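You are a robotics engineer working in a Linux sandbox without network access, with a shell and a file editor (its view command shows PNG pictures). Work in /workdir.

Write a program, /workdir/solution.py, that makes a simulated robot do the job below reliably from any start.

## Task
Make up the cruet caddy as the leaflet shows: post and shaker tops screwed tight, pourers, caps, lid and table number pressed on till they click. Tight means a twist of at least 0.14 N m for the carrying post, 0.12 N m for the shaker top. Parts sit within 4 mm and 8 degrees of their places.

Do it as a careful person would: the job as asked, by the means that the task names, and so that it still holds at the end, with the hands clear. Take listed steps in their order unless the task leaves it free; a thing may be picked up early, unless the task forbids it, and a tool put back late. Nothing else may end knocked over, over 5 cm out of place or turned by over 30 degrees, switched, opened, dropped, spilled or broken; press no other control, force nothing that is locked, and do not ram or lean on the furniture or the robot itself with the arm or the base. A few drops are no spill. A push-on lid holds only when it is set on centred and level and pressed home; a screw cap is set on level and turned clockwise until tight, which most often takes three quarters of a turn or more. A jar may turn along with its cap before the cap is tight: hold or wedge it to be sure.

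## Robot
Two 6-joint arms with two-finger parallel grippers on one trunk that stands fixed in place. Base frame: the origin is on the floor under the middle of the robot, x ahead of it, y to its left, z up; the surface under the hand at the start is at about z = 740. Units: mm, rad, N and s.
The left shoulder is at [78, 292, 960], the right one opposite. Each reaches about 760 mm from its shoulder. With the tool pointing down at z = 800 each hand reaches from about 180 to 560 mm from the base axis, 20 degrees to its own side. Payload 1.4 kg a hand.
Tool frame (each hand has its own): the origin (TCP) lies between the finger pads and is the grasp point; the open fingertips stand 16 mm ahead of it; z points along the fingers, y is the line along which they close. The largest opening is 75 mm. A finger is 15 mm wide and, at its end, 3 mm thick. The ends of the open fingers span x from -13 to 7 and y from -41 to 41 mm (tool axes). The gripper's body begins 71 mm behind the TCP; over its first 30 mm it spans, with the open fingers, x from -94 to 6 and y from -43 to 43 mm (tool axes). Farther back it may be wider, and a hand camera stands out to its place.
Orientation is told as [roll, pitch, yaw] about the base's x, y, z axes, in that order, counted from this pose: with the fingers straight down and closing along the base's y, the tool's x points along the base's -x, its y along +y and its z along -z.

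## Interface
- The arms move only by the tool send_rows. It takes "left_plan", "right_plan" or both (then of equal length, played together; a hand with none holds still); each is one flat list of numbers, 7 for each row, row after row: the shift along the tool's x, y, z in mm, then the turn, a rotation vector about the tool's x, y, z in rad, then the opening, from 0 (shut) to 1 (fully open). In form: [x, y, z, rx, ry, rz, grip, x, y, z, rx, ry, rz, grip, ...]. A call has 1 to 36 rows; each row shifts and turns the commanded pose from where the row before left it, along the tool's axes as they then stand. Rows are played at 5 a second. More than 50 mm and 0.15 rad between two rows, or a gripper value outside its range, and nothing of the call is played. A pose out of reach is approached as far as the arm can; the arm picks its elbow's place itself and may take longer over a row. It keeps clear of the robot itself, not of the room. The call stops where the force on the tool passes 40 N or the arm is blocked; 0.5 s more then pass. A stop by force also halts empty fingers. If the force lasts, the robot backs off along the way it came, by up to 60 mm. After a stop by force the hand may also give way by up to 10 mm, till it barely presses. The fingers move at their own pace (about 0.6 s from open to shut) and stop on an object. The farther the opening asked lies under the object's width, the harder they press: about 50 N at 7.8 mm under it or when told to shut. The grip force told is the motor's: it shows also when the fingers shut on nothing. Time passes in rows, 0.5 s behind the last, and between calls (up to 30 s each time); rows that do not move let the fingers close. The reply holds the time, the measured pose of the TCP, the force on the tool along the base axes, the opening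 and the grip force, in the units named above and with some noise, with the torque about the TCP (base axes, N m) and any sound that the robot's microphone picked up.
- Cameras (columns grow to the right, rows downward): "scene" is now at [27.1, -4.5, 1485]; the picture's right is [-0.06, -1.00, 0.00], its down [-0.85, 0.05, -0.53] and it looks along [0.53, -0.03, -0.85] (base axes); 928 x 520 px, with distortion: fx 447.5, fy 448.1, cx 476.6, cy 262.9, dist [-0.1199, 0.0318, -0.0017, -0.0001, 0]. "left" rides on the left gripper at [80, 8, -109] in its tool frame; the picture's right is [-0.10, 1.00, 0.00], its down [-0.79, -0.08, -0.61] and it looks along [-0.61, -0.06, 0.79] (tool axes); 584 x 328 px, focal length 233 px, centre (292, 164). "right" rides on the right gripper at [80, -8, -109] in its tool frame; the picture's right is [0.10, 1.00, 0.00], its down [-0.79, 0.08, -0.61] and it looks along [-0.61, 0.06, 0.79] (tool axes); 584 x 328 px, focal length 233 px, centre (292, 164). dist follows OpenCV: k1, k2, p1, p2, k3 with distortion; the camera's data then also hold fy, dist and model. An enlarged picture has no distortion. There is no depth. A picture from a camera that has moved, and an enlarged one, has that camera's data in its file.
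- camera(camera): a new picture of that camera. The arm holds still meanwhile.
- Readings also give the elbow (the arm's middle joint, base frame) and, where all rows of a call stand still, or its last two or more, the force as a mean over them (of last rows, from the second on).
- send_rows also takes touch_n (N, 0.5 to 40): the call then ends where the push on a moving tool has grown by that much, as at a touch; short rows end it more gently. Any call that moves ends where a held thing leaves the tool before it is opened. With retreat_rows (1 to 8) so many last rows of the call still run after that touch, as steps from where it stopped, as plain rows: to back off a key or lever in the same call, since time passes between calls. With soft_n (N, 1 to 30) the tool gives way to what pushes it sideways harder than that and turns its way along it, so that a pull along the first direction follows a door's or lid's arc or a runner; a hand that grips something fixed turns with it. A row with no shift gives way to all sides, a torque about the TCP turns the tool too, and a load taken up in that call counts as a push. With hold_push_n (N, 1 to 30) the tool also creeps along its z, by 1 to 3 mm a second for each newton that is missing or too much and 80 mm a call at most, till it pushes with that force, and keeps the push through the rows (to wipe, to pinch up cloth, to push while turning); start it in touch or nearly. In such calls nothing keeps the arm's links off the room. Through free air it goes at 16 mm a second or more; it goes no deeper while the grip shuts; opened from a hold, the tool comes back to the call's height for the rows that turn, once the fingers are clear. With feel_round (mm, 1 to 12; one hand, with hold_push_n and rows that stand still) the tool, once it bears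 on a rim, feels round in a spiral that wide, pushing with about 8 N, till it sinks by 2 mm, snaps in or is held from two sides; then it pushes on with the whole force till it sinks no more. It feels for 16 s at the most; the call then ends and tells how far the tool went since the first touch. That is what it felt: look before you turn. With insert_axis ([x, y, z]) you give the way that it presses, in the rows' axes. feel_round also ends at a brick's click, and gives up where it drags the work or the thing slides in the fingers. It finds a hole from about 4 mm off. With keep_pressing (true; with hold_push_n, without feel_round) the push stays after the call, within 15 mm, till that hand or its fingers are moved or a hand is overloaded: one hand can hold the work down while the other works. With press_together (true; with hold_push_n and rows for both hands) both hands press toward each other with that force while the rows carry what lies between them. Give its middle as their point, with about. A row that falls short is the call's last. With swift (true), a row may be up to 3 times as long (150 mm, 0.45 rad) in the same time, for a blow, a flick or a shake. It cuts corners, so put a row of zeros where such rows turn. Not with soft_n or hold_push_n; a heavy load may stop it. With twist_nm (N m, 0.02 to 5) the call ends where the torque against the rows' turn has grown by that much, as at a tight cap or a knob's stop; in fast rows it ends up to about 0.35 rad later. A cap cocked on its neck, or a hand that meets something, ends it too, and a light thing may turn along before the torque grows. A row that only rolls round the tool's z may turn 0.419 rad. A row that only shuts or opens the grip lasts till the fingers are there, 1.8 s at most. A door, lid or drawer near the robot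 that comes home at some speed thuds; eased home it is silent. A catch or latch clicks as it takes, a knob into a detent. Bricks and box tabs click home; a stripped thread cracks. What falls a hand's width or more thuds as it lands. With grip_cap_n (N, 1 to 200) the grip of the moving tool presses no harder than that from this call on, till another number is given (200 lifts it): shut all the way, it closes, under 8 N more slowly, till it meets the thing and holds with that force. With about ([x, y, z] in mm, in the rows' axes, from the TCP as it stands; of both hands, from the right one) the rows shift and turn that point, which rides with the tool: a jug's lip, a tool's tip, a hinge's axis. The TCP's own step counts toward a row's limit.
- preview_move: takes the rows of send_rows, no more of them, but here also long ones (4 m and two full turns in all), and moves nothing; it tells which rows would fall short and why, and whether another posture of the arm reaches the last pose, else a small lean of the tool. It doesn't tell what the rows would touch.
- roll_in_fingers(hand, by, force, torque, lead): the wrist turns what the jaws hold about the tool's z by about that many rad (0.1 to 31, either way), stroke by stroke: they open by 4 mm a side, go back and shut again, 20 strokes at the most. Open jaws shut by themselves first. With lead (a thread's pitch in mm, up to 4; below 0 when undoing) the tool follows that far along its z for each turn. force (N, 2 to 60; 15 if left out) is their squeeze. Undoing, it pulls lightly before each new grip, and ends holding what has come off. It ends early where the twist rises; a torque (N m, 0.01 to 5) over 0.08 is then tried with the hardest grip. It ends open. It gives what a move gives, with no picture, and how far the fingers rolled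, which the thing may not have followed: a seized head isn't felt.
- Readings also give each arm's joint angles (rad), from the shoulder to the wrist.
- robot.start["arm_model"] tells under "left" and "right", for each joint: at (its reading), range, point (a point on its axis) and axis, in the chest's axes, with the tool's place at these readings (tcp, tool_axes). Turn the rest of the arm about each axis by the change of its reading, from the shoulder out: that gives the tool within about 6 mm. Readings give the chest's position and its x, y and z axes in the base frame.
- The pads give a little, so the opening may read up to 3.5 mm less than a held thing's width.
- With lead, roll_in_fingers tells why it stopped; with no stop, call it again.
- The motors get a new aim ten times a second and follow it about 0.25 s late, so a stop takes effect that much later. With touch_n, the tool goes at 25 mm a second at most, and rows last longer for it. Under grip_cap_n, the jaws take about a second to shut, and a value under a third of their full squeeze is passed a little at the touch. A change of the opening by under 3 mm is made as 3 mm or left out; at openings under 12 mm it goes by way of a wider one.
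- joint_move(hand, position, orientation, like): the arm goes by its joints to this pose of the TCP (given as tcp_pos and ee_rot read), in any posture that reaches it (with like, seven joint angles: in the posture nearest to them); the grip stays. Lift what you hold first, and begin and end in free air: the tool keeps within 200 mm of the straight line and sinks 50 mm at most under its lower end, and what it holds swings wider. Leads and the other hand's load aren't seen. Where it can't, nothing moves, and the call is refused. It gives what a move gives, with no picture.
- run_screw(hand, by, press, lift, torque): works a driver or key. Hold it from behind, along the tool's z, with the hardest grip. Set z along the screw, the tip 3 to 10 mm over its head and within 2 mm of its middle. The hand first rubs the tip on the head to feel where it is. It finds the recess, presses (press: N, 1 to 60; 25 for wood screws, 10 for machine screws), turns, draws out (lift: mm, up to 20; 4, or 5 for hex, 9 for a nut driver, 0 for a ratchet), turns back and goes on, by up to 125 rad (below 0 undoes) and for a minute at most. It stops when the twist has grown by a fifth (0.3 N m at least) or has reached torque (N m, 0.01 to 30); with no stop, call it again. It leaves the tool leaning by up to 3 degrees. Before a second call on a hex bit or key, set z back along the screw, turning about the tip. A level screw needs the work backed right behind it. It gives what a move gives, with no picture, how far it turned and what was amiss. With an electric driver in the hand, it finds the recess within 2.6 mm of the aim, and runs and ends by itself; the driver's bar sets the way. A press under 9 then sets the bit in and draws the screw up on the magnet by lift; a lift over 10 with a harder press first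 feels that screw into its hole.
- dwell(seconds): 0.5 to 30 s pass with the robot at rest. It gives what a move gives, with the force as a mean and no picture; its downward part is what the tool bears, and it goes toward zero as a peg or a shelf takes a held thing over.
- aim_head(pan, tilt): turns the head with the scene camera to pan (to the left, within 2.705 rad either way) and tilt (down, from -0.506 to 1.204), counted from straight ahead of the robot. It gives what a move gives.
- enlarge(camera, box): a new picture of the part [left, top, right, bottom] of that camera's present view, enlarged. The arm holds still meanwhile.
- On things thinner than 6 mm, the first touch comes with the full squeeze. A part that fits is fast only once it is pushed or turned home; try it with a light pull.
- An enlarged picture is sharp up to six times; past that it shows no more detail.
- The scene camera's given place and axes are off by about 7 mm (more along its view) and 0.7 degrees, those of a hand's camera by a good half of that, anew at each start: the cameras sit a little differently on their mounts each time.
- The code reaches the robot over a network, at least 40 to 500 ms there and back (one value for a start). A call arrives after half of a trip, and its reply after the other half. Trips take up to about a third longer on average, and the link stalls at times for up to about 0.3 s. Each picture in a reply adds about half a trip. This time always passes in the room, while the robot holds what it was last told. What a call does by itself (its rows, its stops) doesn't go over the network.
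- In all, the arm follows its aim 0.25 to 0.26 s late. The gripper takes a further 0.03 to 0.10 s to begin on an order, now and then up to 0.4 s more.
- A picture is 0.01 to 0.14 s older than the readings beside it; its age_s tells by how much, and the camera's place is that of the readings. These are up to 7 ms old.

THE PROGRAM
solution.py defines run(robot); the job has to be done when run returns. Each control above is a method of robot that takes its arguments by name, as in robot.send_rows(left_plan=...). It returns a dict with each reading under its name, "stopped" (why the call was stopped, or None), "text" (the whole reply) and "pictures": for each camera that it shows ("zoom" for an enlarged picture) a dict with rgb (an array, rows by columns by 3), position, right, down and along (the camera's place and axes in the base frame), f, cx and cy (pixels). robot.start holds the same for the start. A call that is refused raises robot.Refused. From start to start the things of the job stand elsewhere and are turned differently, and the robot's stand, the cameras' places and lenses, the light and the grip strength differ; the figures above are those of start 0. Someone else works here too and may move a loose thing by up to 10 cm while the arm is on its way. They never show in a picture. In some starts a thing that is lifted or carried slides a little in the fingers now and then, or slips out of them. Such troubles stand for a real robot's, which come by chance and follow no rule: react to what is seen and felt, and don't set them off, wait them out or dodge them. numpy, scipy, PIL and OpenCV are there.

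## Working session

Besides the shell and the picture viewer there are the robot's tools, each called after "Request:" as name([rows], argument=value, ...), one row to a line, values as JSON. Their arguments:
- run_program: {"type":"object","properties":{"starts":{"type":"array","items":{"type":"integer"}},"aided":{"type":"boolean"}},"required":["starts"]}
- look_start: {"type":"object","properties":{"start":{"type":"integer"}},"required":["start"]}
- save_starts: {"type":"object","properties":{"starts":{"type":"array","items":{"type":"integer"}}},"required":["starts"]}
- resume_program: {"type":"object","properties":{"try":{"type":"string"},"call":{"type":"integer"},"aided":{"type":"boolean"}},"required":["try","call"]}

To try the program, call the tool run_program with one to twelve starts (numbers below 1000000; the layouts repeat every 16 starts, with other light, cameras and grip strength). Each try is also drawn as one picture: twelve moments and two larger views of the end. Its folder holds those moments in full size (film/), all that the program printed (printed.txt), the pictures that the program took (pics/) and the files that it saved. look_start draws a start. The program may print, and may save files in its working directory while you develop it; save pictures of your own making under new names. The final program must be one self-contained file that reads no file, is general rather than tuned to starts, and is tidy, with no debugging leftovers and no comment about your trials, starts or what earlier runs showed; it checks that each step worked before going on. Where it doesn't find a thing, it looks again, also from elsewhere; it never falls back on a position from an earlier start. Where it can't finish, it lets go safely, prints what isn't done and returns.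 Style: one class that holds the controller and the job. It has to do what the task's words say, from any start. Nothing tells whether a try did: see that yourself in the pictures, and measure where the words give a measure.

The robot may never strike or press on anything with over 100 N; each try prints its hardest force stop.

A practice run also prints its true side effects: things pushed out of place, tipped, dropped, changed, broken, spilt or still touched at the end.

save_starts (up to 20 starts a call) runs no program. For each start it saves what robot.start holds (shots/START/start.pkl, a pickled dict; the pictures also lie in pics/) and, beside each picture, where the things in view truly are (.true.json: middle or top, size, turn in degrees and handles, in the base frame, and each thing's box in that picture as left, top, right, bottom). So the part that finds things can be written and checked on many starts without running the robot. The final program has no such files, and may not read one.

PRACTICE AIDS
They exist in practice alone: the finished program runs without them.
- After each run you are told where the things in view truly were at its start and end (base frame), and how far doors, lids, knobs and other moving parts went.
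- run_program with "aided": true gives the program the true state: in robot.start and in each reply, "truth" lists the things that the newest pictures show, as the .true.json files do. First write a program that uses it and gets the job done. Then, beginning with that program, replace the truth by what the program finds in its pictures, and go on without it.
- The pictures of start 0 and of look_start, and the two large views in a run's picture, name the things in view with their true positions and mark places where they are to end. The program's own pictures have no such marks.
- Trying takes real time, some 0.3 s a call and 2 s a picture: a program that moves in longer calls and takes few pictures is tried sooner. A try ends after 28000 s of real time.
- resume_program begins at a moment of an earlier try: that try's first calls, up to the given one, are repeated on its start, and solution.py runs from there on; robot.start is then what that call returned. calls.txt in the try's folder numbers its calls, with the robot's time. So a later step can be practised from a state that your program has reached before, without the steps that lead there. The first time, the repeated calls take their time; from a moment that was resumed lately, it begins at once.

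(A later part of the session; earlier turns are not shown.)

```bash
cd /workdir && cat src/h_plan.py
```

```text
    # ---- Planning. A scene maps names to things, as they stand now or will stand later. ---------

    def foresee(self, names, scene):
        """The scene once the named parts are in their places."""
        scene = dict(scene)
        for name in names:
            if name in scene and self.seats[name].base in scene and not self.is_seated(name):
                scene[name] = changed(scene[name], pose=self.goals(name, scene)[0][0])
        return scene

    def at_turn_of(self, name, scene):
        """The scene when a part is the last of its step that is left."""
        steps = STEPS[:[name in step for step in STEPS].index(True) + 1]
        return self.foresee([other for step in steps for other in step if other != name], scene)

    def is_seated(self, name):
        return name in self.things and self.things[name].base == self.seats[name].base

    def seat_pose(self, name, scene):
        return scene[self.seats[name].base].pose @ shift(self.seats[name].place)

    def goals(self, name, scene):
        """The poses in which a part may be set in its place, and their costs."""
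        seat = self.seat_pose(name, scene)
        if is_turned(scene[name]):
            return seat @ SPINS, np.zeros(len(SPINS))
        leans = np.repeat([0, 5, -5], 2) * DEG
        return seat @ np.tile(SPINS[::18], (3, 1, 1)) @ turn(X, leans), 3.0 * (leans != 0)

    def pose_costs(self, hand, tools, openings, obstacles, lift=25.0):
        """How awkward each tool pose is, with the way up and back from it; infinite if it can't be had."""
        flat, openings = tools.reshape(-1, 4, 4), np.broadcast_to(openings, tools.shape[:-2]).ravel()
        costs, gaps = np.zeros(len(flat)), np.full(len(flat), np.inf)
        for up in {0.0, lift}:
            live = np.flatnonzero(costs < np.inf)
            readings = self.reading_for(hand, shift(up * Z) @ flat[live], 1)
            costs[live] = np.where(leeway(SIDES[hand], readings) < 0.01, np.inf,
                                   np.maximum(costs[live], awkwardness(SIDES[hand], readings)))
        for up, back in {(0.0, 0.0), (lift, 0.0), (lift, 1.6 * lift)}:
            for live in np.array_split(np.flatnonzero((costs < np.inf) & (gaps > 1.5)), len(flat) // 1000 + 1):
                if len(live):
                    gap = clearance(SIDES[hand], shift(up * Z) @ flat[live] @ shift(-back * Z), openings[live], obstacles)
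                    gaps[live] = np.minimum(gaps[live], gap)
        costs += np.where(gaps < 1.5, np.inf, 10 * np.maximum(1 - gaps / 14, 0) ** 2)
        for failed in self.shunned:
            costs += 5 * np.exp(-(way_length(flat, failed) / 70) ** 2)
        return costs.reshape(tools.shape[:-2])

    def grasp_costs(self, hand, thing, poses, grasps, play, scene):
        """Costs of grasps of a thing in the given poses, with the fingers open by so much play."""
        obstacles = [other for other in scene.values() if other.name != thing.name]
        return self.pose_costs(hand, poses @ grasps, girth(thing.shape, grasps) + play, obstacles)

    def holds(self, thing, scene):
        """The ways to get hold of a thing, for each hand that can: grasps, picking poses and costs."""
        if thing.hand:
            return {thing.hand: (inverse(thing.in_hand)[None], [None], np.zeros(1))}
        grasps, costs, picks, extras = grasp_choices(thing)
        holds = {}
        for hand in SIDES:
            totals = self.grasp_costs(hand, thing, thing.pose, picks, 18, scene) + extras + costs[:, None]
            usable = [i for i in np.argsort(totals.min(1)) if totals[i].min() < np.inf]
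            if usable:
                holds[hand] = grasps[usable], picks[usable, totals[usable].argmin(1)], totals[usable].min(1)
        return holds

    def pick_cost(self, thing, scene):
        return min((costs[0] for _, _, costs in self.holds(thing, scene).values()), default=np.inf)

    def last_grasps(self, hand, thing, rest, scene):
        """The best few grasps, with their costs, that take a part from a resting pose to its place."""
        goals, goal_costs = self.goals(thing.name, scene)
        grasps, costs = grasp_choices(changed(thing, pose=rest))[:2]
        costs = costs + (self.grasp_costs(hand, thing, goals, grasps[:, None], 10, scene) + goal_costs).min(1)
        return [(grasps[i], costs[i]) for i in np.argsort(costs)[:8] if costs[i] < np.inf]

    def cheapest(self, thing, holds, goals, goal_costs, scene, most=60):
        """The cheapest move that sets a thing down in one of the goal poses."""
        best = Record(cost=np.inf)
        goals, goal_costs = goals[goal_costs < np.inf], goal_costs[goal_costs < np.inf]
        for hand, (grasps, picks, costs) in holds.items():
            if len(goals) and costs[0] < best.cost:
                totals = self.grasp_costs(hand, thing, goals, grasps[:most, None], 10, scene)
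                totals += costs[:most, None] + goal_costs
                row, goal = np.unravel_index(totals.argmin(), totals.shape)
                if totals[row, goal] < best.cost:
                    best = Record(cost=totals[row, goal], hand=hand, pick=picks[row], goal=goals[goal], to="place")
        return best

    def free_spots(self, thing, scene):
        """Roomy places on the table, between the things at its two ends; the handiest first."""
        low, high = np.clip(self.span, -460, 460)
        spots = np.array([(x, y, TABLE) for x in range(250, 600, 15) for y in np.arange(low, high, 15)], float)
        room = gap_to([other for other in scene.values() if other.name != thing.name], spots[:, None] + 10 * Z, 0.0, 110.0)
        chosen = []
        for i in np.argsort(-room + 0.15 * np.abs(spots[:, 1]) + 0.1 * np.abs(spots[:, 0] - 350)):
            if room[i] > np.ptp(thing.shape.rim[:, 0]) / 2 + 22 and len(chosen) < 18 and all(
                    np.linalg.norm(spots[i] - other) > 60 for other in chosen):
                chosen.append(spots[i])
        return np.array(chosen).reshape(-1, 3)

    def best_stopover(self, thing, holds, scene):
        """The cheapest move to a spot on the table from which a part can go to its place."""
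        best, spots = Record(cost=np.inf), self.free_spots(thing, scene)
        for lying in RESTS.get(thing.kind, (False,)) if len(spots) and holds else ():
            rest = resting(thing.kind, lying)
            if lying and abs(thing.rest[2, 2]) < 0.5:
                rest = rest @ turn(Z, heading(rest[2, :3]) - heading(thing.rest[2, :3]))
            stops = shift(spots - TABLE * Z)[:, None] @ SPINS[::2] @ rest
            onward = np.full(stops.shape[:2], 200.0)
            for hand in SIDES:
                for grasp, cost in self.last_grasps(hand, thing, rest, scene):
                    onward = np.minimum(onward, cost + self.grasp_costs(hand, thing, stops, grasp, 18, scene))
            if is_turned(thing) and not lying:
                onward[:] = onward.min(1, keepdims=True)
            move = self.cheapest(thing, holds, stops.reshape(-1, 4, 4), onward.ravel() + 4 + 2 * lying, scene, 10)
            best = changed(move, to="table") if move.cost < best.cost else best
        return best

    def best_handover(self, thing, holds, scene):
        """The cheapest move to a spot in the air where the other hand takes a flat part over."""
        spots = np.array(list(product((330, 420), (-120, 0, 120), (830, 900))))
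        meetings, options = (shift(spots)[:, None] @ SPINS[::2]).reshape(-1, 4, 4), []
        for hand, (grasps, picks, costs) in holds.items():
            giving = self.grasp_costs(hand, thing, meetings, grasps[:20, None], 18, scene) + costs[:20, None]
            for onward, cost in self.last_grasps(OTHER[hand], thing, np.eye(4), scene):
                apart = gaps_between(hand_balls(grasps[:20], 30), HAND_BALLS[:, 3], hand_balls(onward[None], 30)[0],
                                     HAND_BALLS[:, 3])
                totals = giving + cost + 6 + self.grasp_costs(OTHER[hand], thing, meetings, onward, 18, scene)
                options += [Record(cost=row.min() + 3 * max(2 - gap / 20, 0), hand=hand, pick=pick, grasp=grasp,
                                   goal=meetings[row.argmin()], onward=onward, to="hand")
                            for row, gap, pick, grasp in zip(totals, apart, picks, grasps) if gap > 22]
        for move in sorted(options, key=lambda option: option.cost):
            centres, radii = arm_balls(SIDES[move.hand], (move.goal @ move.grasp)[None], 30)
            others = arm_balls(-SIDES[move.hand], (move.goal @ move.onward)[None], 30)[0][0]
            load = shape_balls(thing.shape)
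            if gaps_between(centres, radii, others, radii)[0] > 22 and gap_to(
                    [other for other in scene.values() if other.name != thing.name],
                    carry(move.goal, load[:, :3])[None], load[:, 3])[0] > 35:
                return move
        return Record(cost=np.inf)

    def best_move(self, name, scene):
        """The next move of a part: to its place, or by way of the table or the other hand if that is much easier."""
        thing = scene[name]
        holds = self.holds(thing, scene)
        moves = [self.cheapest(thing, holds, *self.goals(name, scene), scene)]
        if moves[0].cost > 6:
            moves.append((self.best_handover if thing.kind == "menu" else self.best_stopover)(thing, holds, scene))
        return min(moves, key=lambda move: move.cost)

    def is_free_to_slide(self, thing, slide):
        balls, others = shape_balls(thing.shape), [other for other in self.things.values() if other is not thing]
        gaps = gap_to(others, carry(thing.pose, balls[:, :3]) + np.linspace(0, 1, 12)[:, None, None] * slide, balls[:, 3])
        return gaps.min() > min(gaps[0] - 1.5, 3)

    def stroke_starts(self, hand, thing, spots, way):
        """The handiest poses with the fingertips at the spots that meet a part squarely along a way, their runs and costs."""
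        tools, costs = (np.concatenate(parts) for parts in zip(*[shoving_tools(SIDES[hand], spot) for spot in spots]))
        costs = costs + self.pose_costs(hand, tools, 0.0, self.things.values(), 15.0)
        tools, costs = tools[np.argsort(costs)[:300]], np.sort(costs)[:300]
        runs, squareness = first_touch(tools, thing, way)
        costs += np.where(squareness > 0.75, 10 * (1 - squareness) + runs / 15, np.inf)
        best = np.argsort(costs)[:30]
        return tools[best], runs[best], costs[best]

    def best_stroke(self, hand, thing, tools, strokes, costs, slide, dip):
        """The cheapest of the strokes that the fingertips make from these poses, after a dip, to slide a part."""
        others = [other for other in self.things.values() if other is not thing]
        along = shift(np.array([0.3, 0.7, 1])[:, None, None] * strokes - dip * Z) @ tools
        costs = costs + 0.5 * self.pose_costs(hand, along, 0.0, others, 0.0).max(0)
        i = costs.argmin()
        return Record(cost=costs[i], hand=hand, pick=inverse(thing.pose) @ tools[i], stroke=strokes[i], slide=slide,
                      dip=dip, to="shove")

    def pushes(self, thing):
        """Pushes over the table, from behind a part, to where it is easier to pick up."""
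        centres, radius = thickest(thing)
        for way in (turn(Z, heading(thing.pose[:3, 2])) @ SPINS[::3])[:, :3, 0]:
            slides = [length * way for length in (35, 65, 100) if self.is_free_to_slide(thing, (length + 15) * way)]
            afters = [self.pick_cost(changed(thing, pose=shift(slide) @ thing.pose), self.things) for slide in slides]
            back = centres.mean(0) - np.max((centres.mean(0) - centres) @ way) * way
            spots = [[*(back - (radius + gap) * way)[:2], TABLE + 2.5] for gap in (7, 15, 30)]
            for hand in SIDES if min(afters, default=np.inf) < np.inf else ():
                tools, runs, costs = self.stroke_starts(hand, thing, np.array(spots), way)
                costs += 4 - 4 * unit((arm_base(SIDES[hand]) - back) * [1, 1, 0]) @ way
                for slide, after in zip(slides, afters):
                    yield self.best_stroke(hand, thing, tools, slide + np.outer(runs, way),
                                           costs + after + 2 + slide @ way / 20, slide, 0.0)

    def draws(self, thing):
        """Strokes over the top of a far, low part; it follows, by half as much if it rolls."""
        centres, radius = thickest(thing)
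        middle, top = centres.mean(0), centres[:, 2].max() + radius
        for hand, sway, beyond in product(SIDES, (0, -0.4, 0.4), (8, 13, 19, 26, 35)):
            inward = (arm_base(SIDES[hand]) - middle) * [1, 1, 0]
            slide = beyond * carry(turn(Z, sway), unit(inward))
            if top < TABLE + 35 and 590 < np.linalg.norm(inward) < 790 and self.is_free_to_slide(thing, 2 * slide):
                tools, runs, costs = self.stroke_starts(hand, thing, [np.r_[(middle - slide)[:2], top + 8]], -Z)
                after = min(self.pick_cost(changed(thing, pose=shift(slide) @ thing.pose), self.things), 50 - beyond)
                yield self.best_stroke(hand, thing, shift(np.outer(5 - runs, Z)) @ tools, np.tile(2 * slide, (len(runs), 1)),
                                       costs + after + abs(sway), 1.3 * slide, 5.0)

    def best_shove(self, thing):
        return min([Record(cost=np.inf), *self.pushes(thing), *self.draws(thing)], key=lambda move: move.cost)

    def next_move(self, name):
        """The best move of a part toward its place; one that is hard to pick up may be shoved first."""
        thing = self.things[name]
        picking = self.pick_cost(thing, self.things)
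        shove = self.best_shove(thing) if picking > 14 and not thing.base else Record(cost=np.inf)
        return shove if shove.cost < picking else self.best_move(name, self.things)

    def early_move(self, name):
        """The move, if any, that gets a part out of a corner in which the filled caddy would shut it in."""
        thing, later = self.things[name], self.at_turn_of(name, self.things)
        if thing.base or self.seats[name].base not in later:
            return None
        picking, worth = self.pick_cost(thing, self.things), self.pick_cost(thing, later) - 9
        if not thing.hand and worth < min(picking, 200):
            return None
        both = {**later, **{other.name + " now": other for other in self.things.values()}}
        shove = self.best_shove(thing) if picking > 14 else Record(cost=np.inf)
        move = shove if shove.cost < picking else self.best_stopover(thing, self.holds(thing, self.things), both)
        return move if move.cost < 200 or thing.hand else None

    def trouble(self, name, scene):
        """What it will cost to bring a part to its place, in its turn or by setting it aside early."""
        cost = self.best_move(name, self.at_turn_of(name, scene)).cost
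        return min(cost, 70, self.pick_cost(scene[name], scene) + 15 if is_turned(scene[name]) else np.inf)

    def best_drag(self, block):
        """The slide of the empty block, if any, that makes the hardest parts much easier to bring."""
        others = [other for other in self.things.values() if other is not block]
        names = [name for name, seat in self.seats.items() if name in self.things and seat.base in self.things]
        hard = {name: cost for name in names for cost in [self.trouble(name, self.things)] if cost > 15}
        balls, best, least = shape_balls(block.shape), None, sum(hard.values()) - 8
        corners = box_corners(*block.shape.boxes[0])
        centres, radii = carry(block.pose, np.concatenate([balls[:, :3], corners])), np.r_[balls[:, 3], np.zeros(8)]
        for slide in sunflower(70, 25, 100) if hard else ():
            gaps = gap_to(others, centres + np.outer(np.linspace(0, 1, 8), slide)[:, None], radii)
            if gaps.min() > min(gaps[0] - 1, 8):
                scene = {**self.things, "block": changed(block, pose=shift(slide) @ block.pose)}
                cost = sum(self.trouble(name, scene) for name in hard) + np.linalg.norm(slide) / 30 + 4 - gaps[-1] / 10
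                best, least = (slide, cost) if cost < least else (best, least)
        return best

    def best_contact(self, thing, poses, grasps, costs, openings):
        """The hand, the index and the spin of the grasp of a standing thing that is handiest in all these poses."""
        obstacles = [other for other in self.things.values() if other.name != thing.name]
        tools = poses[:, None, None] @ SPINS @ grasps[:, None]
        totals = np.array([self.pose_costs(hand, tools, openings[:, None], obstacles, 12.0).max(0) for hand in SIDES])
        if totals.min() == np.inf:
            raise Setback(f"no hand gets at the {thing.name}")
        hand, index, spin = np.unravel_index((totals + costs[:, None]).argmin(), totals.shape)
        return list(SIDES)[hand], index, SPINS[spin]

    def best_arc(self, thing):
        """The hand and grasp that turn a standing part farthest in one stroke; the stroke's ends and its way in."""
        obstacles = [other for other in self.things.values() if other.name != thing.name]
        grasps, own_costs = standing_grasps(thing.kind)
        tools = (levelled(thing.pose) @ turn(Z, np.arange(72) * 5 * DEG))[None] @ grasps[:, None]
        best, opening = Record(worth=0.0), girth(thing.shape, grasps[0]) + 10
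        for hand in SIDES:
            costs, entries = (np.tile(self.pose_costs(hand, tools, opening, obstacles, lift), 2) for lift in (0.0, 25.0))
            for index, limit in product(range(len(grasps)), (1.5, 3.0, 5.0, 9.0)):
                for first, after in np.flatnonzero(np.diff(np.r_[0, costs[index] < limit, 0])).reshape(-1, 2):
                    steps = np.arange(max(first, after - 41), after)
                    row, entry = costs[index, steps], entries[index, steps] + 0.02 * (after - steps)
                    worth = (len(row) - 3) / (4 + own_costs[index] + row.mean() + 0.5 * row.max() + 0.3 * entry.min())
                    if worth > best.worth:
                        start, end, way_in = steps[[-1, 0, entry.argmin()]] * 5 * DEG
                        best = Record(worth=worth, hand=hand, grasp=grasps[index], opening=opening, start=start, end=end,
                                      way_in=way_in)
        if not best.worth:
            raise Setback(f"no hand has room to turn the {thing.name}")
        return best

    def arrange(self, names):
        """Gives twin parts the handier of their places, and puts first what gains most by coming first."""
        def costs(before):
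            return {name: min(self.best_move(name, self.foresee(set(before) - {name}, self.things)).cost, 100) for name in names}

        def swap():
            self.seats[names[0]], self.seats[names[1]] = self.seats[names[1]], self.seats[names[0]]

        if len(names) < 2 or not all(name in self.things and self.seats[name].base in self.things for name in names):
            return names
        last = costs(names)
        if KINDS[names[0]] == KINDS[names[1]] and not any(map(self.is_seated, names)):
            swap()
            swapped = costs(names)
            if sum(swapped.values()) < sum(last.values()):
                last = swapped
            else:
                swap()
        first = costs(())
        return sorted(names, key=lambda name: first[name] - last[name])
```

```bash
cd /workdir && cat src/e_grasp.py src/g_motion.py
```

```text
# ---------------------------------------------------------------------------------------------
# Grasps: tool poses in a part's own frame, each with a cost that says how little it is liked.
# ---------------------------------------------------------------------------------------------
SPINS = turn(Z, np.arange(36) * 10 * DEG)
NO_SPIN = np.eye(4)[None]


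def is_turned(thing):
    return len(thing.shape.cones) > 0


def is_upright(thing):
    return thing.pose[2, 2] > 0.8


def leaning_tool(tilt):
    """The tool pointing down, then leant so that it points along x and its camera sinks."""
    return turn(Y, -tilt) @ DOWN


def girth(shape, grasps):
    """How wide a part is between the pads."""
    if not len(shape.cones):
        return np.full(grasps.shape[:-2], np.ptp(shape.rim[:, 1]))
    r0, z0, r1, z1 = shape.cones.T
    heights = np.clip(carry(grasps, PINCH)[..., 2:], 0, shape.height)
    near = (np.maximum(z0, z1) > heights - 3) & (np.minimum(z0, z1) < heights + 3)
    return 2 * np.where(near, np.maximum(r0, r1), 0).max(-1)


def sound_grasps(kind, grasps, costs):
    """Those of the grasps, with their costs, in which only the pads touch the part."""
    grasps, part = np.array(grasps), Record(pose=np.eye(4), shape=SHAPES[kind])
    sound = gap_to([part], hand_balls(grasps, girth(part.shape, grasps)), HAND_BALLS[:, 3]) > -2.5
    return grasps[sound], np.array(costs)[sound]


def standing_grasps(kind):
    grasps, costs = [], []
    for (height, depth, cost), tilt in product(GRIPS[kind], (0, 10, 20, 30, 40, 48, 54, 60, 68, 76, -15, -30)):
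        if height > np.hypot(depth, 6.5):
            grasps.append(shift(height * Z) @ leaning_tool(tilt * DEG) @ shift((depth - FINGERTIP) * Z))
            costs.append((tilt / 35) ** 2 + cost)
    return sound_grasps(kind, grasps, costs)


def pressing_poses(height):
    """Tool poses with the fingertips' lowest edge at a height on a part's axis, that edge's middle, and their costs."""
    tilts = np.array([0, 10, 20, 30, 38, 46, 54, -10, -20]) * DEG
    edges = np.outer(6 * np.sign(tilts), X) + FINGERTIP * Z
    return shift(height * Z) @ leaning_tool(tilts) @ shift(-edges), edges, (tilts / 0.4) ** 2


def flat_grasps(kind):
    grasps, costs = [], []
    for (height, depth, cost), tilt, along in product(GRIPS[kind], (0, 15, 30, 45, 60, 75, 88, -15, -30, -45, -60),
                                                      (0, -15, -33, 15, 33)):
        if along * tilt <= 0 and (cost == 0 or abs(along) == 33 or tilt == 0):
            grip = shift([along, 0, height]) @ leaning_tool(tilt * DEG) @ shift((depth - FINGERTIP) * Z)
            grasps += [grip, turn(Z, np.pi) @ grip]
            costs += [(tilt / 45) ** 2 + (along / 28) ** 2 + cost] * 2
    return sound_grasps(kind, grasps, costs)


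def lying_grasps(thing):
    """Grasps from above, with the fingertips just off the table and short of the part's underside."""
    radius = thing.shape.rim[:, 0].max()
    rise = min(radius - 1.5 - 2 * (radius > 10), 10)
    tilts = np.array([0, 10, 20, 30, 40, 46, 50, 53, -10, -20, -28, -34]) * DEG
    grasps, costs = [], []
    for (height, _, cost), tilt, end in product(GRIPS[thing.kind], tilts, (0, np.pi)):
        down = np.array([np.sin(tilt), 0, np.cos(tilt)])
        corner = np.array([6.25 * np.clip(tilt / 0.5, -1, 1), 0, FINGERTIP])
        pinch = corner - (rise - (6.25 * abs(down[0]) - corner[0] * down[0])) * down
        facing = shift(carry(thing.pose, height * Z)) @ turn(Z, heading(thing.pose[:3, 2]) + end)
        grasps.append(inverse(thing.pose) @ facing @ leaning_tool(tilt) @ shift(-pinch))
        costs.append((tilt / 0.7) ** 2 + cost)
    return sound_grasps(thing.kind, grasps, costs)


def shoving_tools(side, spot):
    """Tool poses in many attitudes, with the shut fingertips' lowest point at a spot, and their costs."""
    sways, tilts, rolls = np.array(list(product((-24, -12, 0, 12, 24), (0, 20, 35, 45, 52, 58, 63, 68), range(-108, 109, 27)))).T * DEG
    tools = turn(Z, heading(spot - arm_base(side)) + sways) @ leaning_tool(tilts) @ turn(Z, rolls) @ shift(-13 * Z)
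    lowest = (hand_balls(tools, 0.0)[..., 2] - HAND_BALLS[:, 3])[:, HAND_BALLS[:, 2] > 0].min(1)
    return shift(spot - np.outer(lowest, Z)) @ tools, (tilts / 0.7) ** 2


def thickest(thing):
    """The middles of the balls that fill a thing's thickest piece, and their radius."""
    balls = shape_balls(thing.shape)
    return carry(thing.pose, balls[balls[:, 3] == balls[:, 3].max(), :3]), balls[:, 3].max()


def first_touch(tools, thing, way):
    """How far the shut hand goes along a way till it meets a thing's thickest piece, and how squarely (0 to 1)."""
    centres, radius = thickest(thing)
    offsets = (centres[:, None] - hand_balls(tools, 0.0)[:, None]).reshape(len(tools), -1, 3)
    sums, along = np.tile(HAND_BALLS[:, 3] + radius, len(centres)), offsets @ way
    depths = np.sqrt(np.maximum(sums ** 2 + along ** 2 - np.sum(offsets ** 2, -1), 0)) * (along > 0)
    runs = np.where(depths > 0, along - depths, 99)
    return runs.min(1), (depths / sums)[np.arange(len(tools)), runs.argmin(1)]


def grasp_choices(thing):
    """A resting thing's grasps and their costs; for each, the poses from which closing leads to it, and theirs.

    A standing turned part is the same from all sides. Other things turn a little to meet the pads.
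    """
    if is_turned(thing) and is_upright(thing):
        grasps, costs = standing_grasps(thing.kind)
        return grasps, costs, SPINS[None] @ grasps[:, None], np.zeros((len(grasps), len(SPINS)))
    if is_turned(thing):
        grasps, costs = lying_grasps(thing)
        skews, middles = np.array([0, 12, -12, 22, -22, 32, -32, 42, -42]) * DEG, shift(carry(grasps, PINCH) * Z)[:, None]
        picks = middles @ turn(thing.pose[2, :3], skews) @ inverse(middles) @ grasps[:, None]
        return grasps, costs, picks, np.tile((skews / 0.22) ** 2, (len(grasps), 1))
    grasps, costs = flat_grasps(thing.kind)
    skews = np.array([0, 7, -7, 13, -13, 20, -20]) * DEG
    picks = grasps[:, None] @ shift(PINCH) @ turn(X, skews) @ shift(-PINCH)
    leans = np.outer(np.hypot(grasps[:, 0, 0], grasps[:, 1, 0]), skews)
    return grasps, costs, picks, np.where(np.abs(leans) < 14 * DEG, (leans / 0.1) ** 2 + (skews / 0.22) ** 2, np.inf)


    # ---- Moving -------------------------------------------------------------------------------

    def play(self, hand, aims, **options):
        """Sends the rows that take the arm's aim through these poses, and returns the last reply."""
        arm = self.arms[hand]
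        for part in np.array_split(within_reach(arm.side, np.array(aims)), (len(aims) + 35) // 36):
            steps = step_between(np.eye(4), inverse(np.array([arm.aim, *part[:-1]])) @ part)
            steps /= np.max([np.linalg.norm(steps[:, :3], axis=1) / 49.9, np.linalg.norm(steps[:, 3:], axis=1) / 0.149,
                             np.ones(len(steps))], 0)[:, None]
            rows = np.c_[steps, np.full(len(part), arm.opening / FULLY_OPEN)]
            reply = self.call("send_rows", **{hand + "_plan": rows.ravel().tolist()}, **options)
            if reply["stopped"]:
                arm.aim = arm.reading
                self.call("dwell", seconds=0.5)
                break
            for step in steps:
                arm.aim = arm.aim @ nudged(np.eye(4), step)
        if arm.held:
            self.mind_load(arm, arm.held)
        return reply

    def mind_load(self, arm, thing):
        """Tells from the opening whether the load is gone, or has slid down till the pads hold a thinner piece."""
        if arm.width < 1.3:
            arm.held = None
            self.put(thing.name, thing.rest, spread([3, 3, 0.3], [0.2, 0.2, 4]))
            raise Setback(f"the {thing.name} slipped out of the fingers")
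        if is_turned(thing) and arm.width < thing.gripped - 2.5:
            holds = inverse(self.tool(thing.hand)) @ shift(np.outer(np.arange(60), -Z)) @ thing.pose
            misses = np.abs(girth(thing.shape, inverse(holds)) - arm.width - 0.7)
            thing.in_hand, thing.gripped = holds[np.maximum(misses, 1.5).argmin()], arm.width
            thing.pose = self.thing_pose(thing)
            self.unsettle(thing, 4)
            raise Setback(f"the {thing.name} has slid in the fingers")

    def width_at(self, hand, thing):
        """How wide a thing is where a hand's pads are."""
        return float(girth(thing.shape, inverse(thing.pose) @ self.tool(hand)))

    def follow(self, hand, way, pace, force=np.zeros(3), **options):
        """Moves the true tool along a way, aiming ahead by the joints' friction and by a force to push with."""
        arm = self.arms[hand]
        readings = self.reading_for(hand, way)
        readings[0] = arm.reading
        readings = np.array([arm.reading, *paced(arm.side, readings, pace)])
        joints = stray_slopes(arm.side, readings)[..., :6]
        damped = np.linalg.pinv(joints * ROW_WEIGHTS[:, None], rcond=1e-3) * ROW_WEIGHTS
        leads = [damped[0] @ step_between(arm.reading, arm.aim)]
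        for slopes, step in zip(damped[1:], step_between(readings[:-1], readings[1:])):
            leads.append(np.clip(leads[-1] + 5 * slopes @ step, -FRICTION, FRICTION))
        aims = bent(arm.side, readings, leads + leads_for_push(arm.side, readings, PINCH, force))[1:]
        reply = self.play(hand, aims, **options)
        if len(aims) > 3 and not (force.any() or options or reply["stopped"]):
            miss = step_between(readings[-1], arm.reading)
            arm.aim = nudged(arm.aim, miss * np.clip(way_length(readings[-1], arm.reading) / 6, 0.3, 1))
        return reply

    def glide(self, hand, target, pace=14.0, **options):
        return self.follow(hand, straight(self.tool(hand), target), pace, **options)

    def settle(self, hand, target, point=np.zeros(3), within=0.6):
        """Corrects the tool's place till a point of its frame is where the target pose wants it."""
        arm = self.arms[hand]
        for _ in range(5):
            step = step_between(self.tool(hand) @ shift(point), target @ shift(point))
            if np.linalg.norm(step[:3] * [1, 1, 0.4]) < within and np.linalg.norm(step[3:]) < DEG:
                return
            step[3:] *= np.linalg.norm(step[3:]) > 0.5 * DEG and way_length(arm.reading, arm.aim) < 12
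            self.play(hand, [nudged(arm.aim @ shift(point), step) @ shift(-point)])

    def lower(self, hand, target, point, steered):
        """Steps down to the target, steering over the first mm, till it bears; tells the height that is left."""
        arm = self.arms[hand]
        gap = lambda: step_between(self.tool(hand) @ shift(point), target @ shift(point))
        height, sunk, least, push = -gap()[2], 0.0, 5.0, 0.0
        while -gap()[2] > 0.7 and sunk - (height + gap()[2]) < 6:
            step = gap() * 0.7 * (height + gap()[2] < steered)
            step[3:] = 0
            step[2] = -1.5 if height + gap()[2] < steered + 3 else -2.5
            sunk -= step[2]
            reply = self.play(hand, [nudged(arm.aim, step)])
            push = reply[hand + "_force"][2]
            least = min(least, push)
            if reply["stopped"] or push > max(least, 0) + 9:
                break
        return FLEX * max(push - 8, 0) - gap()[2]

    def bear(self, hand, rest, point, force):
        """Eases the aim to where a point of the tool, held at a reading, pushes with a force."""
        arm = self.arms[hand]
        aim = bent(arm.side, rest, leads_for_push(arm.side, rest, point, force))
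        return self.play(hand, straight(arm.aim, aim)[1:])

    def ease(self, hand):
        """Takes the push off."""
        self.bear(hand, self.arms[hand].reading, PINCH, np.zeros(3))

    def press(self, hand, point, most):
        """Pushes straight down, ever harder till it clicks, and eases off."""
        arm = self.arms[hand]
        rest = arm.reading
        for force in np.arange(6, most + 10, 4):
            if self.clicked:
                break
            reply = self.bear(hand, rest, point, -force * Z)
            if reply["stopped"] or reply[hand + "_force"][2] > most or way_length(rest, arm.reading) > 14 + force:
                break
        self.bear(hand, rest, point, np.zeros(3))

    def set_opening(self, hand, opening, **options):
        arm = self.arms[hand]
        arm.opening = float(np.clip(opening, 0, FULLY_OPEN))
        return self.play(hand, [arm.aim], **options)

    def room(self, hand, tools):
        """The gap from an arm and its load to everything else, at each pose; none beyond the arm's reach."""
        arm = self.arms[hand]
        centres, radii = arm_balls(arm.side, tools, max(arm.width, arm.opening))
        if arm.held:
            balls = shape_balls(arm.held.shape)
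            centres = np.concatenate([centres, carry(tools @ arm.held.in_hand, balls[:, :3])], 1)
            radii = np.r_[radii, balls[:, 3]]
        gaps = gap_to([thing for thing in self.things.values() if thing.hand != hand], centres, radii, 50.0)
        other = OTHER[hand]
        near, sizes = arm_balls(SIDES[other], self.tool(other)[None], self.arms[other].width)
        apart = gaps_between(centres[:, radii > 5], radii[radii > 5], near[0, sizes > 5], sizes[sizes > 5])
        gaps = np.min([gaps, (centres[..., 2] - radii).min(-1) - self.floor, apart - 12], 0)
        least = min(leeway(arm.side, arm.reading) - 0.02, 0)
        return np.where(leeway(arm.side, self.reading_for(hand, tools, 2)) > least, gaps, -np.inf)

    def unease(self, hand, tools):
        return awkwardness(SIDES[hand], self.reading_for(hand, tools, 2))

    def leg(self, hand, start, end):
        """The way between two poses; a load that is upright at both stays so."""
        arm = self.arms[hand]
        way = swing(arm.side, start, end)
        if arm.held and min((pose @ arm.held.in_hand)[2, 2] for pose in (start, end)) > 0.99:
            way[1:-1] = levelled(way[1:-1] @ arm.held.in_hand) @ inverse(arm.held.in_hand)
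        return way

    def vias(self, hand, start, goal, margin):
        """Random free poses to go by: off the direct way, then off it with any load aslant, then near its ends."""
        chosen = []
        for way, up, lean in ((self.leg(hand, start, goal), 260, 0.0), (swing(SIDES[hand], start, goal), 200, 0.3),
                              (np.array([start, goal]), 110, 0.5)):
            moves = self.random.uniform([-170, -110, 0, -lean, -lean, -0.6], [70, 110, up, lean, lean, 0.6], (150, 6))
            poses = nudged(way[self.random.integers(len(way), size=len(moves))], moves)
            chosen.append(poses[self.room(hand, poses) > margin + 4][:20])
        return np.concatenate(chosen)

    def find_way(self, hand, goal, margin):
        """The shortest way found that keeps the margin; near its ends and straight up from them it may keep less."""
        ends, load = np.array([self.tool(hand), goal]), self.arms[hand].held
        lifts, gaps = shift(np.outer([0, 30, 60, 100, 140, 190], Z)), self.room(hand, ends) - 1
        nodes = np.concatenate([lifts @ ends[0], lifts @ goal, self.vias(hand, *ends, margin)])
        lengths = way_length(nodes[:, None], nodes[None]) + 40 + 40 * self.unease(hand, nodes)
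        if load and is_upright(load):
            lengths += 1000 * angle_between((nodes @ load.in_hand)[:, :3, 2], Z)
        lengths[:, self.room(hand, nodes) < min(margin, *gaps)] = 0
        ways, last = {}, len(lifts)
        for _ in range(300):
            before = dijkstra(lengths, indices=0, return_predecessors=True)[1]
            if before[last] < 0:
                return None
            chain = [last]
            while chain[0] != 0:
                chain.insert(0, before[chain[0]])
            for i, j in zip(chain, chain[1:]):
                if (i, j) not in ways:
                    upward = i // last == j // last < 2
                    way = ways[i, j] = (straight(nodes[i], nodes[j]) if upward else self.leg(hand, nodes[i], nodes[j]))[1:]
                    needs = gaps[i // last] if upward else (gaps + 0.25 * way_length(way[:, None], ends)).min(1)
                    if not np.all(self.room(hand, way) > np.minimum(needs, margin)):
                        lengths[i, j] = lengths[j, i] = 0
                        break
            else:
                return np.concatenate([ends[:1]] + [ways[pair] for pair in zip(chain, chain[1:])])
        return None

    def edge_away(self, hand):
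        """Moves a hand that is hemmed in to the roomiest pose nearby."""
        start = self.tool(hand)
        ends = nudged(start, self.random.uniform(-1, 1, (200, 6)) * [50, 50, 35, 0.15, 0.15, 0.15] + np.r_[15 * Z, 0 * Z])
        worths = self.room(hand, ends) + 60 * np.minimum(leeway(SIDES[hand], self.reading_for(hand, ends, 2)), 0.3)
        need = min(self.room(hand, start[None])[0] - 1.5, 6)
        for end in ends[np.argsort(-worths)]:
            if self.room(hand, straight(start, end)).min() > need:
                return self.glide(hand, end, 6.0)

    def travel(self, hand, goal):
        """Goes to a pose by the roomiest way, slowly where it is narrow."""
        self.hand = hand
        for margin in (30, 20, 13, 8, 5):
            if margin < 15 and self.room(hand, self.tool(hand)[None])[0] < 15:
                self.edge_away(hand)
            way = self.find_way(hand, goal, margin)
            if way is not None:
                paces = self.room(hand, way[1:]) / (1.2 + overstretch(SIDES[hand], self.reading_for(hand, way[1:])))
                paces = np.clip(minimum_filter(paces, 5), 8, 26 if self.arms[hand].held else 40)
                if self.follow(hand, way, paces)["stopped"] or way_length(self.tool(hand), goal) > 40:
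                    raise Setback(f"the {hand} arm did not get where it was going")
                return
        raise Setback(f"no free way for the {hand} arm")

    def is_parked(self, hand):
        return np.linalg.norm((self.arms[hand].reading - parked_tool(SIDES[hand]))[:3, 3]) < 40

    def park(self, hand):
        """Takes a hand aside, out of the head's view; a load stays upright."""
        home, load = parked_tool(SIDES[hand]), self.arms[hand].held
        if load and is_upright(load):
            homes = shift(home[:3, 3]) @ SPINS @ shift(-inverse(load.in_hand)[:3, 3]) @ inverse(load.in_hand)
            home = homes[leeway(SIDES[hand], homes).argmax()]
        if not self.is_parked(hand):
            self.travel(hand, nudged(home, self.stray(hand, home)))
```

```bash
cd /workdir && cat lab.py mode.sh res.sh lg.sh show.py dev_solution.py
```

```text
from lay import *
import os,functools,traceback,builtins
def quiet(x): return np.array2string(np.asarray(x,float),precision=1,suppress_small=True,separator=' ',max_line_width=200).replace('  ',' ').replace('[ ','[')
def tilt(T): return round(np.degrees(np.arccos(np.clip(-T[2,2],-1,1))))
class Lab(CruetCaddy):
    """logs to log.txt (lines starting with '.' are fits), states to st/N.pkl, checkpoints to ck/NAME.pkl"""
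    def __init__(s,robot):
        super().__init__(robot); s.ncall=0; s.begin(robot)
    def begin(s,robot):
        s.robot=robot; s.last=robot.start; s.t0=time.time(); os.makedirs('st',exist_ok=True); os.makedirs('ck',exist_ok=True); open('log.txt','w')
    def log(s,*a):
        with open('log.txt','a') as f: print(*a,file=f)
    def call(s,control,**k):
        r=super().call(control,**k); s.last={**s.last,**r}; s.ncall+=1; assert time.time()-s.t0<3600
        if r.get('stopped') and 'amount asked' not in r['stopped']: s.log(f'  #{s.ncall} STOP',r['stopped'][:150])
        if r.get('heard'): s.log(f'  #{s.ncall} heard',r['heard'])
        return r
    def state(s): return {k:v for k,v in s.__dict__.items() if k not in('robot','last','t0')}
    def picture(s,camera,points=None,most=6.0):
        v=super().picture(camera,points,most)
        if not os.environ.get('MOCK'):
            d=s.state(); d.update(view=changed(v,rgb=cv2.imencode('.jpg',v.rgb.astype(np.uint8),[1,97,cv2.IMWRITE_JPEG_SAMPLING_FACTOR,0x111111])[1],levels={}),truth=s.last.get('truth'),doubt=s.doubt.astype(np.float32),
                cameras={c:changed(x,rgb=None,levels={}) for c,x in s.cameras.items()}); pickle.dump(d,open(f'st/{s.ncall}.pkl','wb'))
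        return v
    def overview(s,*a):
        v=super().overview(*a); d=s.state(); d.update(view=changed(v,rgb=cv2.imencode('.jpg',v.rgb.astype(np.uint8),[1,97,cv2.IMWRITE_JPEG_SAMPLING_FACTOR,0x111111])[1],levels={}),truth=s.last.get('truth'),cameras={c:changed(x,rgb=None,levels={}) for c,x in s.cameras.items()})
        pickle.dump(d,open(f'st/{s.ncall}.pkl','wb')); return v
    def accept(s,view,f):
        d=step_between(s.thing_pose(f),f.pose); s.log(f'. #{s.ncall} {view.camera[0]} {f.name}: n{f.seen} sup {f.support:.2f} sur {f.surprise:.0f} size {getattr(f,"size","-")} d{quiet(d*[1,1,1,57,57,57])}'); super().accept(view,f)
    def locate(s,view,thing,sizes=(0,3,12)):
        p=thing.pose; r=super().locate(view,thing,sizes); d=way_length(p,thing.pose)
        if r is False: f=s.sight(view,thing); s.log(f'  #{s.ncall} {view.camera[0]} NOT SEEN {thing.name}',f and f'n{f.seen} sup {f.support:.2f} sur {f.surprise:.0f}')
        elif r is None: s.log(f'. #{s.ncall} {view.camera[0]} hidden {thing.name}')
        elif d>20: s.log(f'  #{s.ncall} {view.camera[0]} MOVED {thing.name}',quiet(step_between(p,thing.pose)*[1,1,1,57,57,57]))
        return r
    def weigh_ends(s,view,t): a=t.lead; p=t.pose; super().weigh_ends(view,t); s.log(f'. #{s.ncall} {view.camera[0]} lead {t.name} {a:.2f}->{t.lead:.2f}','FLIP'*bool(p[:3,2]@t.pose[:3,2]<0))
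    def tru(s,name):
        if name not in s.things: return ''
        t=s.things[name]; m=carry(t.pose,t.shape.height/2*Z)
        C=[x for x in s.last.get('truth') or [] if KIND.get(x['name'])==t.kind]
        if not C: return ''
        x=min(C,key=lambda x:np.linalg.norm(m-x['centre'])); return f"true-est{quiet(x['centre']-m)} tilt {x['tilt']}"
    def rel(s,t): o=inverse(s.seat_pose(t.name,s.things))@t.pose; return f'off{quiet(o[:3,3])} {np.degrees(np.arccos(min(o[2,2],1))):.0f}deg'
    def scan(s,view,spots,cell,names=KINDS):
        a=s.missing(); super().scan(view,spots,cell,names); s.log(f'  #{s.ncall} scan {view.camera}: found',[n for n in a if n in s.things] if len(a)<12 else 'most','missing',s.missing())
    def best_move(s,name,scene):
        m=super().best_move(name,scene)
        if scene is s.things: s.log(f'  #{s.ncall} move {name} cost {m.cost:.1f}',m.cost<np.inf and f"{m.hand} {m.to} {quiet(m.goal[:2,3])*(m.to!='place')}",'' if m.cost==np.inf or m.pick is None else f'from{quiet(scene[name].pose[:2,3])} tilt {tilt(scene[name].pose@m.pick)} z{carry(m.pick,PINCH)[2]:.0f}')
        return m
    def best_shove(s,t):
        m=super().best_shove(t); s.log(f'  #{s.ncall} shove? {t.name} at{quiet(t.pose[:2,3])} cost {m.cost:.1f}',m.cost<np.inf and f'{m.hand} by{quiet(m.slide)} dip {m.dip} z{carry(t.pose@m.pick,16*Z)[2]-740:.0f} tilt {tilt(t.pose@m.pick)}'); return m
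    def look_round(s,h): r=super().look_round(h); s.log(f'  #{s.ncall} looked round {h} {r}'); return r
    def best_drag(s,b): d=super().best_drag(b); s.log(f'  #{s.ncall} drag',d is not None and quiet(d)); return d
    def drag(s,b,d): a=b.pose; super().drag(b,d); s.log(f'  #{s.ncall} dragged',quiet(step_between(a,s.things['block'].pose)*[1,1,1,57,57,57]))
    def early_move(s,n):
        m=super().early_move(n); m and s.log(f'  #{s.ncall} early {n} {m.to} {m.cost:.1f}',m.to=='table' and quiet(m.goal[:2,3])); return m
    def clear_corners(s):
        if getattr(s,'passed',0) or any(x.done for x in s.seats.values()): return
        if not os.environ.get('MOCK'): s.call('dwell',seconds=.5); pickle.dump(s.state(),open(f'ck/corners.pkl','wb'))
        s.log(f'== corners #{s.ncall}'); super().clear_corners()
    def grip(s,h,t):
        try: super().grip(h,t)
        finally: t.name in SEATS and s.is_seated(t.name) and s.arms[h].width>1.3 or s.log(f'  #{s.ncall} grip w{s.arms[h].width}')
    def lower(s,h,target,point,steered):
        r=super().lower(h,target,point,steered); t=s.arms[h].held; s.log(f'  #{s.ncall} lowered left {r:.1f} F{s.last[h+"_force"]}',s.rel(t) if t and steered else '',f'tilt {tilt(s.tool(h))}'); return r
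    def bear(s,h,rest,point,force):
        r=super().bear(h,rest,point,force); s.peak=max(getattr(s,'peak',0),r[h+'_force'][2]); return r
    def press(s,h,point,most):
        s.peak=0; a=s.tool(h); super().press(h,point,most); s.log(f'  #{s.ncall} pressed {most}: peak {s.peak} went{quiet(carry(s.tool(h),point)-carry(a,point))}')
    def twist(s,t,arc,force,torque,pace):
        r=super().twist(t,arc,force,torque,pace); s.log(f'  #{s.ncall} twist {torque} f{np.linalg.norm(force):.0f} to {np.degrees(s.seats[t.name].turned):.0f}','TIGHT'*r,f'M{s.last[arc.hand+"_torque"][2]} F{s.last[arc.hand+"_force"]}'); return r
    def witness(s,t,b):
        super().witness(t,b); h=OTHER[t.hand]; e=s.whole_view(h).pose[:3,3]; p=t.pose[:3,3]
        s.log(f'  #{s.ncall} witness at {np.linalg.norm(p-e):.0f} angle {np.degrees(angle_between(p-e,p-s.whole_view(t.hand).pose[:3,3])):.0f}')
    def hook_in(s,t,rim): r=super().hook_in(t,rim); s.log(f'  #{s.ncall} hooked {r} F{s.last[t.hand+"_force"]}',s.rel(t)); return r
    def best_arc(s,t):
        a=super().best_arc(t); s.log(f'  #{s.ncall} arc {a.hand} {np.degrees(a.start-a.end):.0f}deg tilt {tilt(a.grasp)}'); return a
    def inspect(s,t):
        try: super().inspect(t)
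        finally: s.log(f'  #{s.ncall} inspected',t.name,s.rel(t),s.tru(t.name))
    def recover(s,keep_load=False): e=sys.exc_info()[1]; e and s.log(f'  #{s.ncall} RECOVER',e); super().recover(keep_load)
    def work_through(s):
        if getattr(s,'passed',0): return
        s.passed=1
        for step in STEPS:
            for name in s.arrange([n for n in step if not s.seats[n].done]):
                if s.seats[name].base=='block' or s.is_seated(s.seats[name].base): s.mount(name)
        s.log(f'== review #{s.ncall}')
    def mount(s,name):
        if not os.environ.get('MOCK'): s.call('dwell',seconds=.5); pickle.dump(s.state(),open(f'ck/{name}.pkl','wb'))
        s.log(f'== {name} #{s.ncall} clock {s.last["clock"]:.0f} real {time.time()-s.t0:.0f}'); super().mount(name); s.seats[name].done or s.log('  FAILED',name); s.fails=getattr(s,'fails',0)+(not s.seats[name].done); assert s.fails<2
    @classmethod
    def resume(cls,robot,run,name):
        s=object.__new__(cls); s.__dict__.update(pickle.load(open(rundir(run)+f'/ck/{name}.pkl','rb'))); reshape(s); s.begin(robot); s.survey=lambda:None; s.passed=0; s.state=lambda:{k:v for k,v in Lab.state(s).items() if k not in('survey','state')}; return s
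def reshape(s):
    s.corrected=getattr(s,'corrected',np.zeros(len(s.doubt)))
    for t in s.things.values(): t.shape=SHAPES[t.kind]; t.gripped=getattr(t,'gripped',0)
def rundir(run):
    a,*b=run.split('_'); return glob.glob(f'/workdir/runs/{a}_start{b[0] if b else "*"}')[0]
def load(run,n):
    d=pickle.load(open(rundir(run)+f'/st/{n}.pkl','rb')); s=object.__new__(CruetCaddy); s.__dict__.update(d); s.doubt=s.doubt.astype(float); reshape(s); v=s.view; v.rgb=cv2.imdecode(v.rgb,1).astype(np.float32); return s,v
def over(i):
    d=pickle.load(open(glob.glob(f'/workdir/runs/*_start{i}/over.pkl')[-1],'rb')); v=d['view']; v.rgb=v.rgb.astype(np.float32); v.levels={}
    s=object.__new__(CruetCaddy); from mock import Mock; s.__init__(Mock(i%16)); s.arms=d['arms']; s.cameras['scene']=d['cam']
    T=truth(i%16); T.update({n:t for n,t in from_truth(d['truth'] or []).items() if ' ' not in n or n not in T}); return s,v,T
def revive(robot,run,n):
    s=load(run,n)[0]; s.__class__=Lab; del s.view,s.truth; s.passed=0; s.begin(robot); return s
# mode.sh dev|final : what solution.py is
cd /workdir
if [ "$1" = dev ]; then cp dev_solution.py solution.py; else cat src/[a-z]_*.py > solution.py; python3 -m py_compile solution.py; wc -l solution.py; fi
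# res.sh RUN_START 'part' 'part,part' : solution.py resumes at that part's checkpoint and mounts the listed parts (all if empty)
cat > /workdir/solution.py <<EOT
import sys; sys.path.insert(0,'/workdir')
from lab import *
def run(robot):
    s=Lab.resume(robot,'$1','$2')
    try:
        if '$3':
            for n in '$3'.split(','): s.mount(n)
            s.recover()
        else: s.make_up()
    finally: s.log(f'END #{s.ncall} clock {s.last["clock"]} real {time.time()-s.t0:.0f}')
EOT
grep "^== $2 " /workdir/runs/${1%_*}_start${1#*_}/log.txt
# lg.sh RUN_START [PART]: log of a try, or of one part
f=$(ls -d /workdir/runs/${1%_*}_start${1#*_})/log.txt
if [ -n "$2" ]; then awk -v p="== $2" 'index($0,"== ")==1{on=(index($0,p)==1)} on' "$f"; else cat "$f"; fi | if [ -n "$FITS" ]; then cat; else grep -v '^\.'; fi | sed 's/^  //' | cut -c1-140
"""show.py RUN[_START] n:thing,thing ... overlays fits (or with prefix ~ the prior belief) on logged picture n"""
from lab import *
ims=[]
for a in sys.argv[2:]:
    if a[0]=='@': sys.argv[1]=a[1:]; continue
    n,*names=a.split(':'); s,v=load(sys.argv[1],n); names=[x.replace('_',' ') for x in names[0].split(',')] if names and names[0] else []; F=[]
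    for nm in names:
        if nm[0]=='~': F.append(s.things[nm[1:]]); continue
        f=s.sight(v,s.things[nm])
        if f: F.append(f); print(n,nm,f.seen,round(f.support,2),round(f.surprise,1),quiet(step_between(s.things[nm].pose,f.pose)*[1,1,1,57,57,57]))
    k=float(os.environ.get('K',1)); im=draw(v,F,s.blockers(v),s=k*584/v.size[0],gamma=.75)
    ims.append(cv2.resize(im if v.camera=='scene' else im[::-1,::-1],(int(584*k),int(328*k))))
grid(ims,min(len(ims),int(os.environ.get('C',2))))
import sys; sys.path.insert(0,'/workdir')
from lab import *
def run(robot):
    s=Lab(robot)
    try: s.make_up()
    finally: s.log(f'END #{s.ncall} clock {s.last["clock"]} real {time.time()-s.t0:.0f}')
```

```bash
cd /workdir && ./lg.sh 051_71 'cap 2' | head -60; ls runs/051_start71 runs/051_start71/st | head -20; cat runs/051_start71/printed.txt | head -40
```

```text
== cap 2 #810 clock 1231 real 1281
#819 move cap 2 cost 2.3 right place  from[499.3 -591.4] tilt 20 z11
#822 r NOT SEEN cap 2 n125 sup 0.41 sur 4
#825 r NOT SEEN cap 2 n220 sup 0.43 sur 5
#832 grip w13.2
#834 move cap 2 cost 1.3 right place  
#844 witness at 308 angle 91
#847 l MOVED cap 2 [3.  0.7 1.2 2.1 -6.4 -0.1]
#849 r MOVED cap 2 [-0.9 -0.1 -4.1 -6.8 18.4 0.5]
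#863 lowered left 7.9 F[2.4, -0.2, 5.1] off[3.2 5.9 5.9] 2deg tilt 35
#865 pressed 6: peak 7.9 went[1.3 -0.6 0.5]
#871 l NOT SEEN cap 2 n121 sup 0.47 sur 3
#878 l NOT SEEN cap 2 n67 sup 0.44 sur 2
#891 lowered left 8.4 F[0.5, 0.4, 5.3] off[3.7 7.4 6.3] 2deg tilt 36
#893 pressed 6: peak 9.7 went[2.5 0.6 0.8]
#899 l NOT SEEN cap 2 n129 sup 0.37 sur 7
#903 r MOVED cap 2 [-5.2 -1.8 1.2 -6.9 20.5 -0.2]
#920 lowered left 10.5 F[-2.0, -0.6, 3.5] off[2.4 5.4 8.6] 1deg tilt 56
#922 pressed 6: peak 8.3 went[0.8 -0.5 0.5]
#927 r MOVED cap 2 [6.2  2.  1.2  7.2 -21.6  0. ]
#930 l NOT SEEN cap 2 n116 sup 0.39 sur 2
#944 lowered left 6.2 F[0.8, 1.7, 6.6] off[3.3 5.9 4.3] 2deg tilt 33
#946 pressed 6: peak 10.4 went[1. 0.4 1.3]
#952 l NOT SEEN cap 2 n86 sup 0.44 sur 1
#954 pressed 8: peak 9.2 went[0.1 -0.3 -0.3]
#956 heard thud
#959 r NOT SEEN cap 2 n161 sup 0.39 sur 8
#960 s NOT SEEN cap 2 n0 sup 0.00 sur 0
#964 l MOVED cap 2 [0. -1. 13.2 -3.8 19.6 -5.1]
#965 s NOT SEEN cap 2 n143 sup 0.53 sur 4
#968 l NOT SEEN cap 2 n121 sup 0.53 sur 7
#969 s MOVED cap 2 [9.5 -9.3 -0.2 1.1 2.6 0.4]
#969 inspected cap 2 off[13.4 -1.8 13.8] 23deg true-est[-18.3 -135.2 -14.3] tilt 1
#969 RECOVER the cap 2 does not sit in its place
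#979 move cap 2 cost 4.5 right place  from[486.6 -130.5] tilt 31 z11
#982 r NOT SEEN cap 2 n139 sup 0.57 sur 5
#983 s NOT SEEN cap 2 n71 sup 0.55 sur 0
#983 RECOVER the cap 2 is not where it was
#992 move cap 2 cost 5.0 left place  from[485.3 -129.9] tilt 51 z10
#995 l NOT SEEN cap 2 n143 sup 0.25 sur 6
#998 l NOT SEEN cap 2 n218 sup 0.29 sur 4
#999 RECOVER the cap 2 is not where it was
#1021 looked round left 5
#1029 move cap 2 cost 4.6 right place  from[485. -130.4] tilt 40 z11
#1032 r NOT SEEN cap 2 n135 sup 0.16 sur 2
#1035 r NOT SEEN cap 2 n222 sup 0.23 sur 4
#1036 RECOVER the cap 2 is not where it was
#1045 move cap 2 cost 7.2 left place  from[484. -129.6] tilt 76 z10
#1048 l NOT SEEN cap 2 n127 sup 0.27 sur 18
#1051 l NOT SEEN cap 2 n267 sup 0.25 sur 11
#1052 s NOT SEEN cap 2 n97 sup 0.52 sur 1
#1052 RECOVER the cap 2 is not where it was
#1061 move cap 2 cost 7.9 right place  from[482.9 -129.1] tilt 27 z11
#1064 r NOT SEEN cap 2 n137 sup 0.34 sur 3
#1065 s NOT SEEN cap 2 n126 sup 0.54 sur 1
#1065 RECOVER the cap 2 is not where it was
#1074 move cap 2 cost 8.9 left place  from[483.3 -130. ] tilt 54 z10
#1079 l NOT SEEN cap 2 n248 sup 0.20 sur 2
#1080 RECOVER the cap 2 is not where it was
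#1101 looked round left 5
runs/051_start71:
calls.txt
ck
film
film.png
log.txt
printed.txt
solution.py
st

runs/051_start71/st:
100.pkl
1007.pkl
1008.pkl
1009.pkl
101.pkl
1010.pkl
1012.pkl
1014.pkl
1016.pkl
cap 2: the cap 2 does not sit in its place
cap 2: the cap 2 is not where it was
cap 2: the cap 2 is not where it was
cap 2: the cap 2 is not where it was
cap 2: the cap 2 is not where it was
cap 2: the cap 2 is not where it was
cap 2: the cap 2 is not where it was
cap 2: the cap 2 is not where it was
cap 2: the cap 2 is not where it was
cap 2: the cap 2 is not where it was
salt: the salt does not go in
salt: the salt does not go in
salt: the salt does not go in
the left arm did not get where it was going
salt: the salt does not go in
salt: the salt does not go in
salt: the salt does not go in
salt: the salt does not go in
salt: the salt does not go in
Traceback (most recent call last):
  File "solution.py", line 5, in run
    try: s.make_up()
         ~~~~~~~~~^^
  File "src", line 2582, in make_up
  File "/workdir/lab.py", line 87, in work_through
    if s.seats[name].base=='block' or s.is_seated(s.seats[name].base): s.mount(name)
                                                                       ~~~~~~~^^^^^^
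  File "/workdir/lab.py", line 91, in mount
    s.log(f'== {name} #{s.ncall} clock {s.last["clock"]:.0f} real {time.time()-s.t0:.0f}'); super().mount(name); s.seats[name].done or s.log('  FAILED',name); s.fails=getattr(s,'fails',0)+(not s.seats[name].done); assert s.fails<2
                                                                                            ~~~~~~~~~~~~~^^^^^^
  File "src", line 2517, in mount
  File "src", line 2480, in bring
  File "src", line 2206, in set_in_place
  File "src", line 2181, in insert
  File "src", line 2103, in look_at_fit
  File "src", line 1820, in close_up
```

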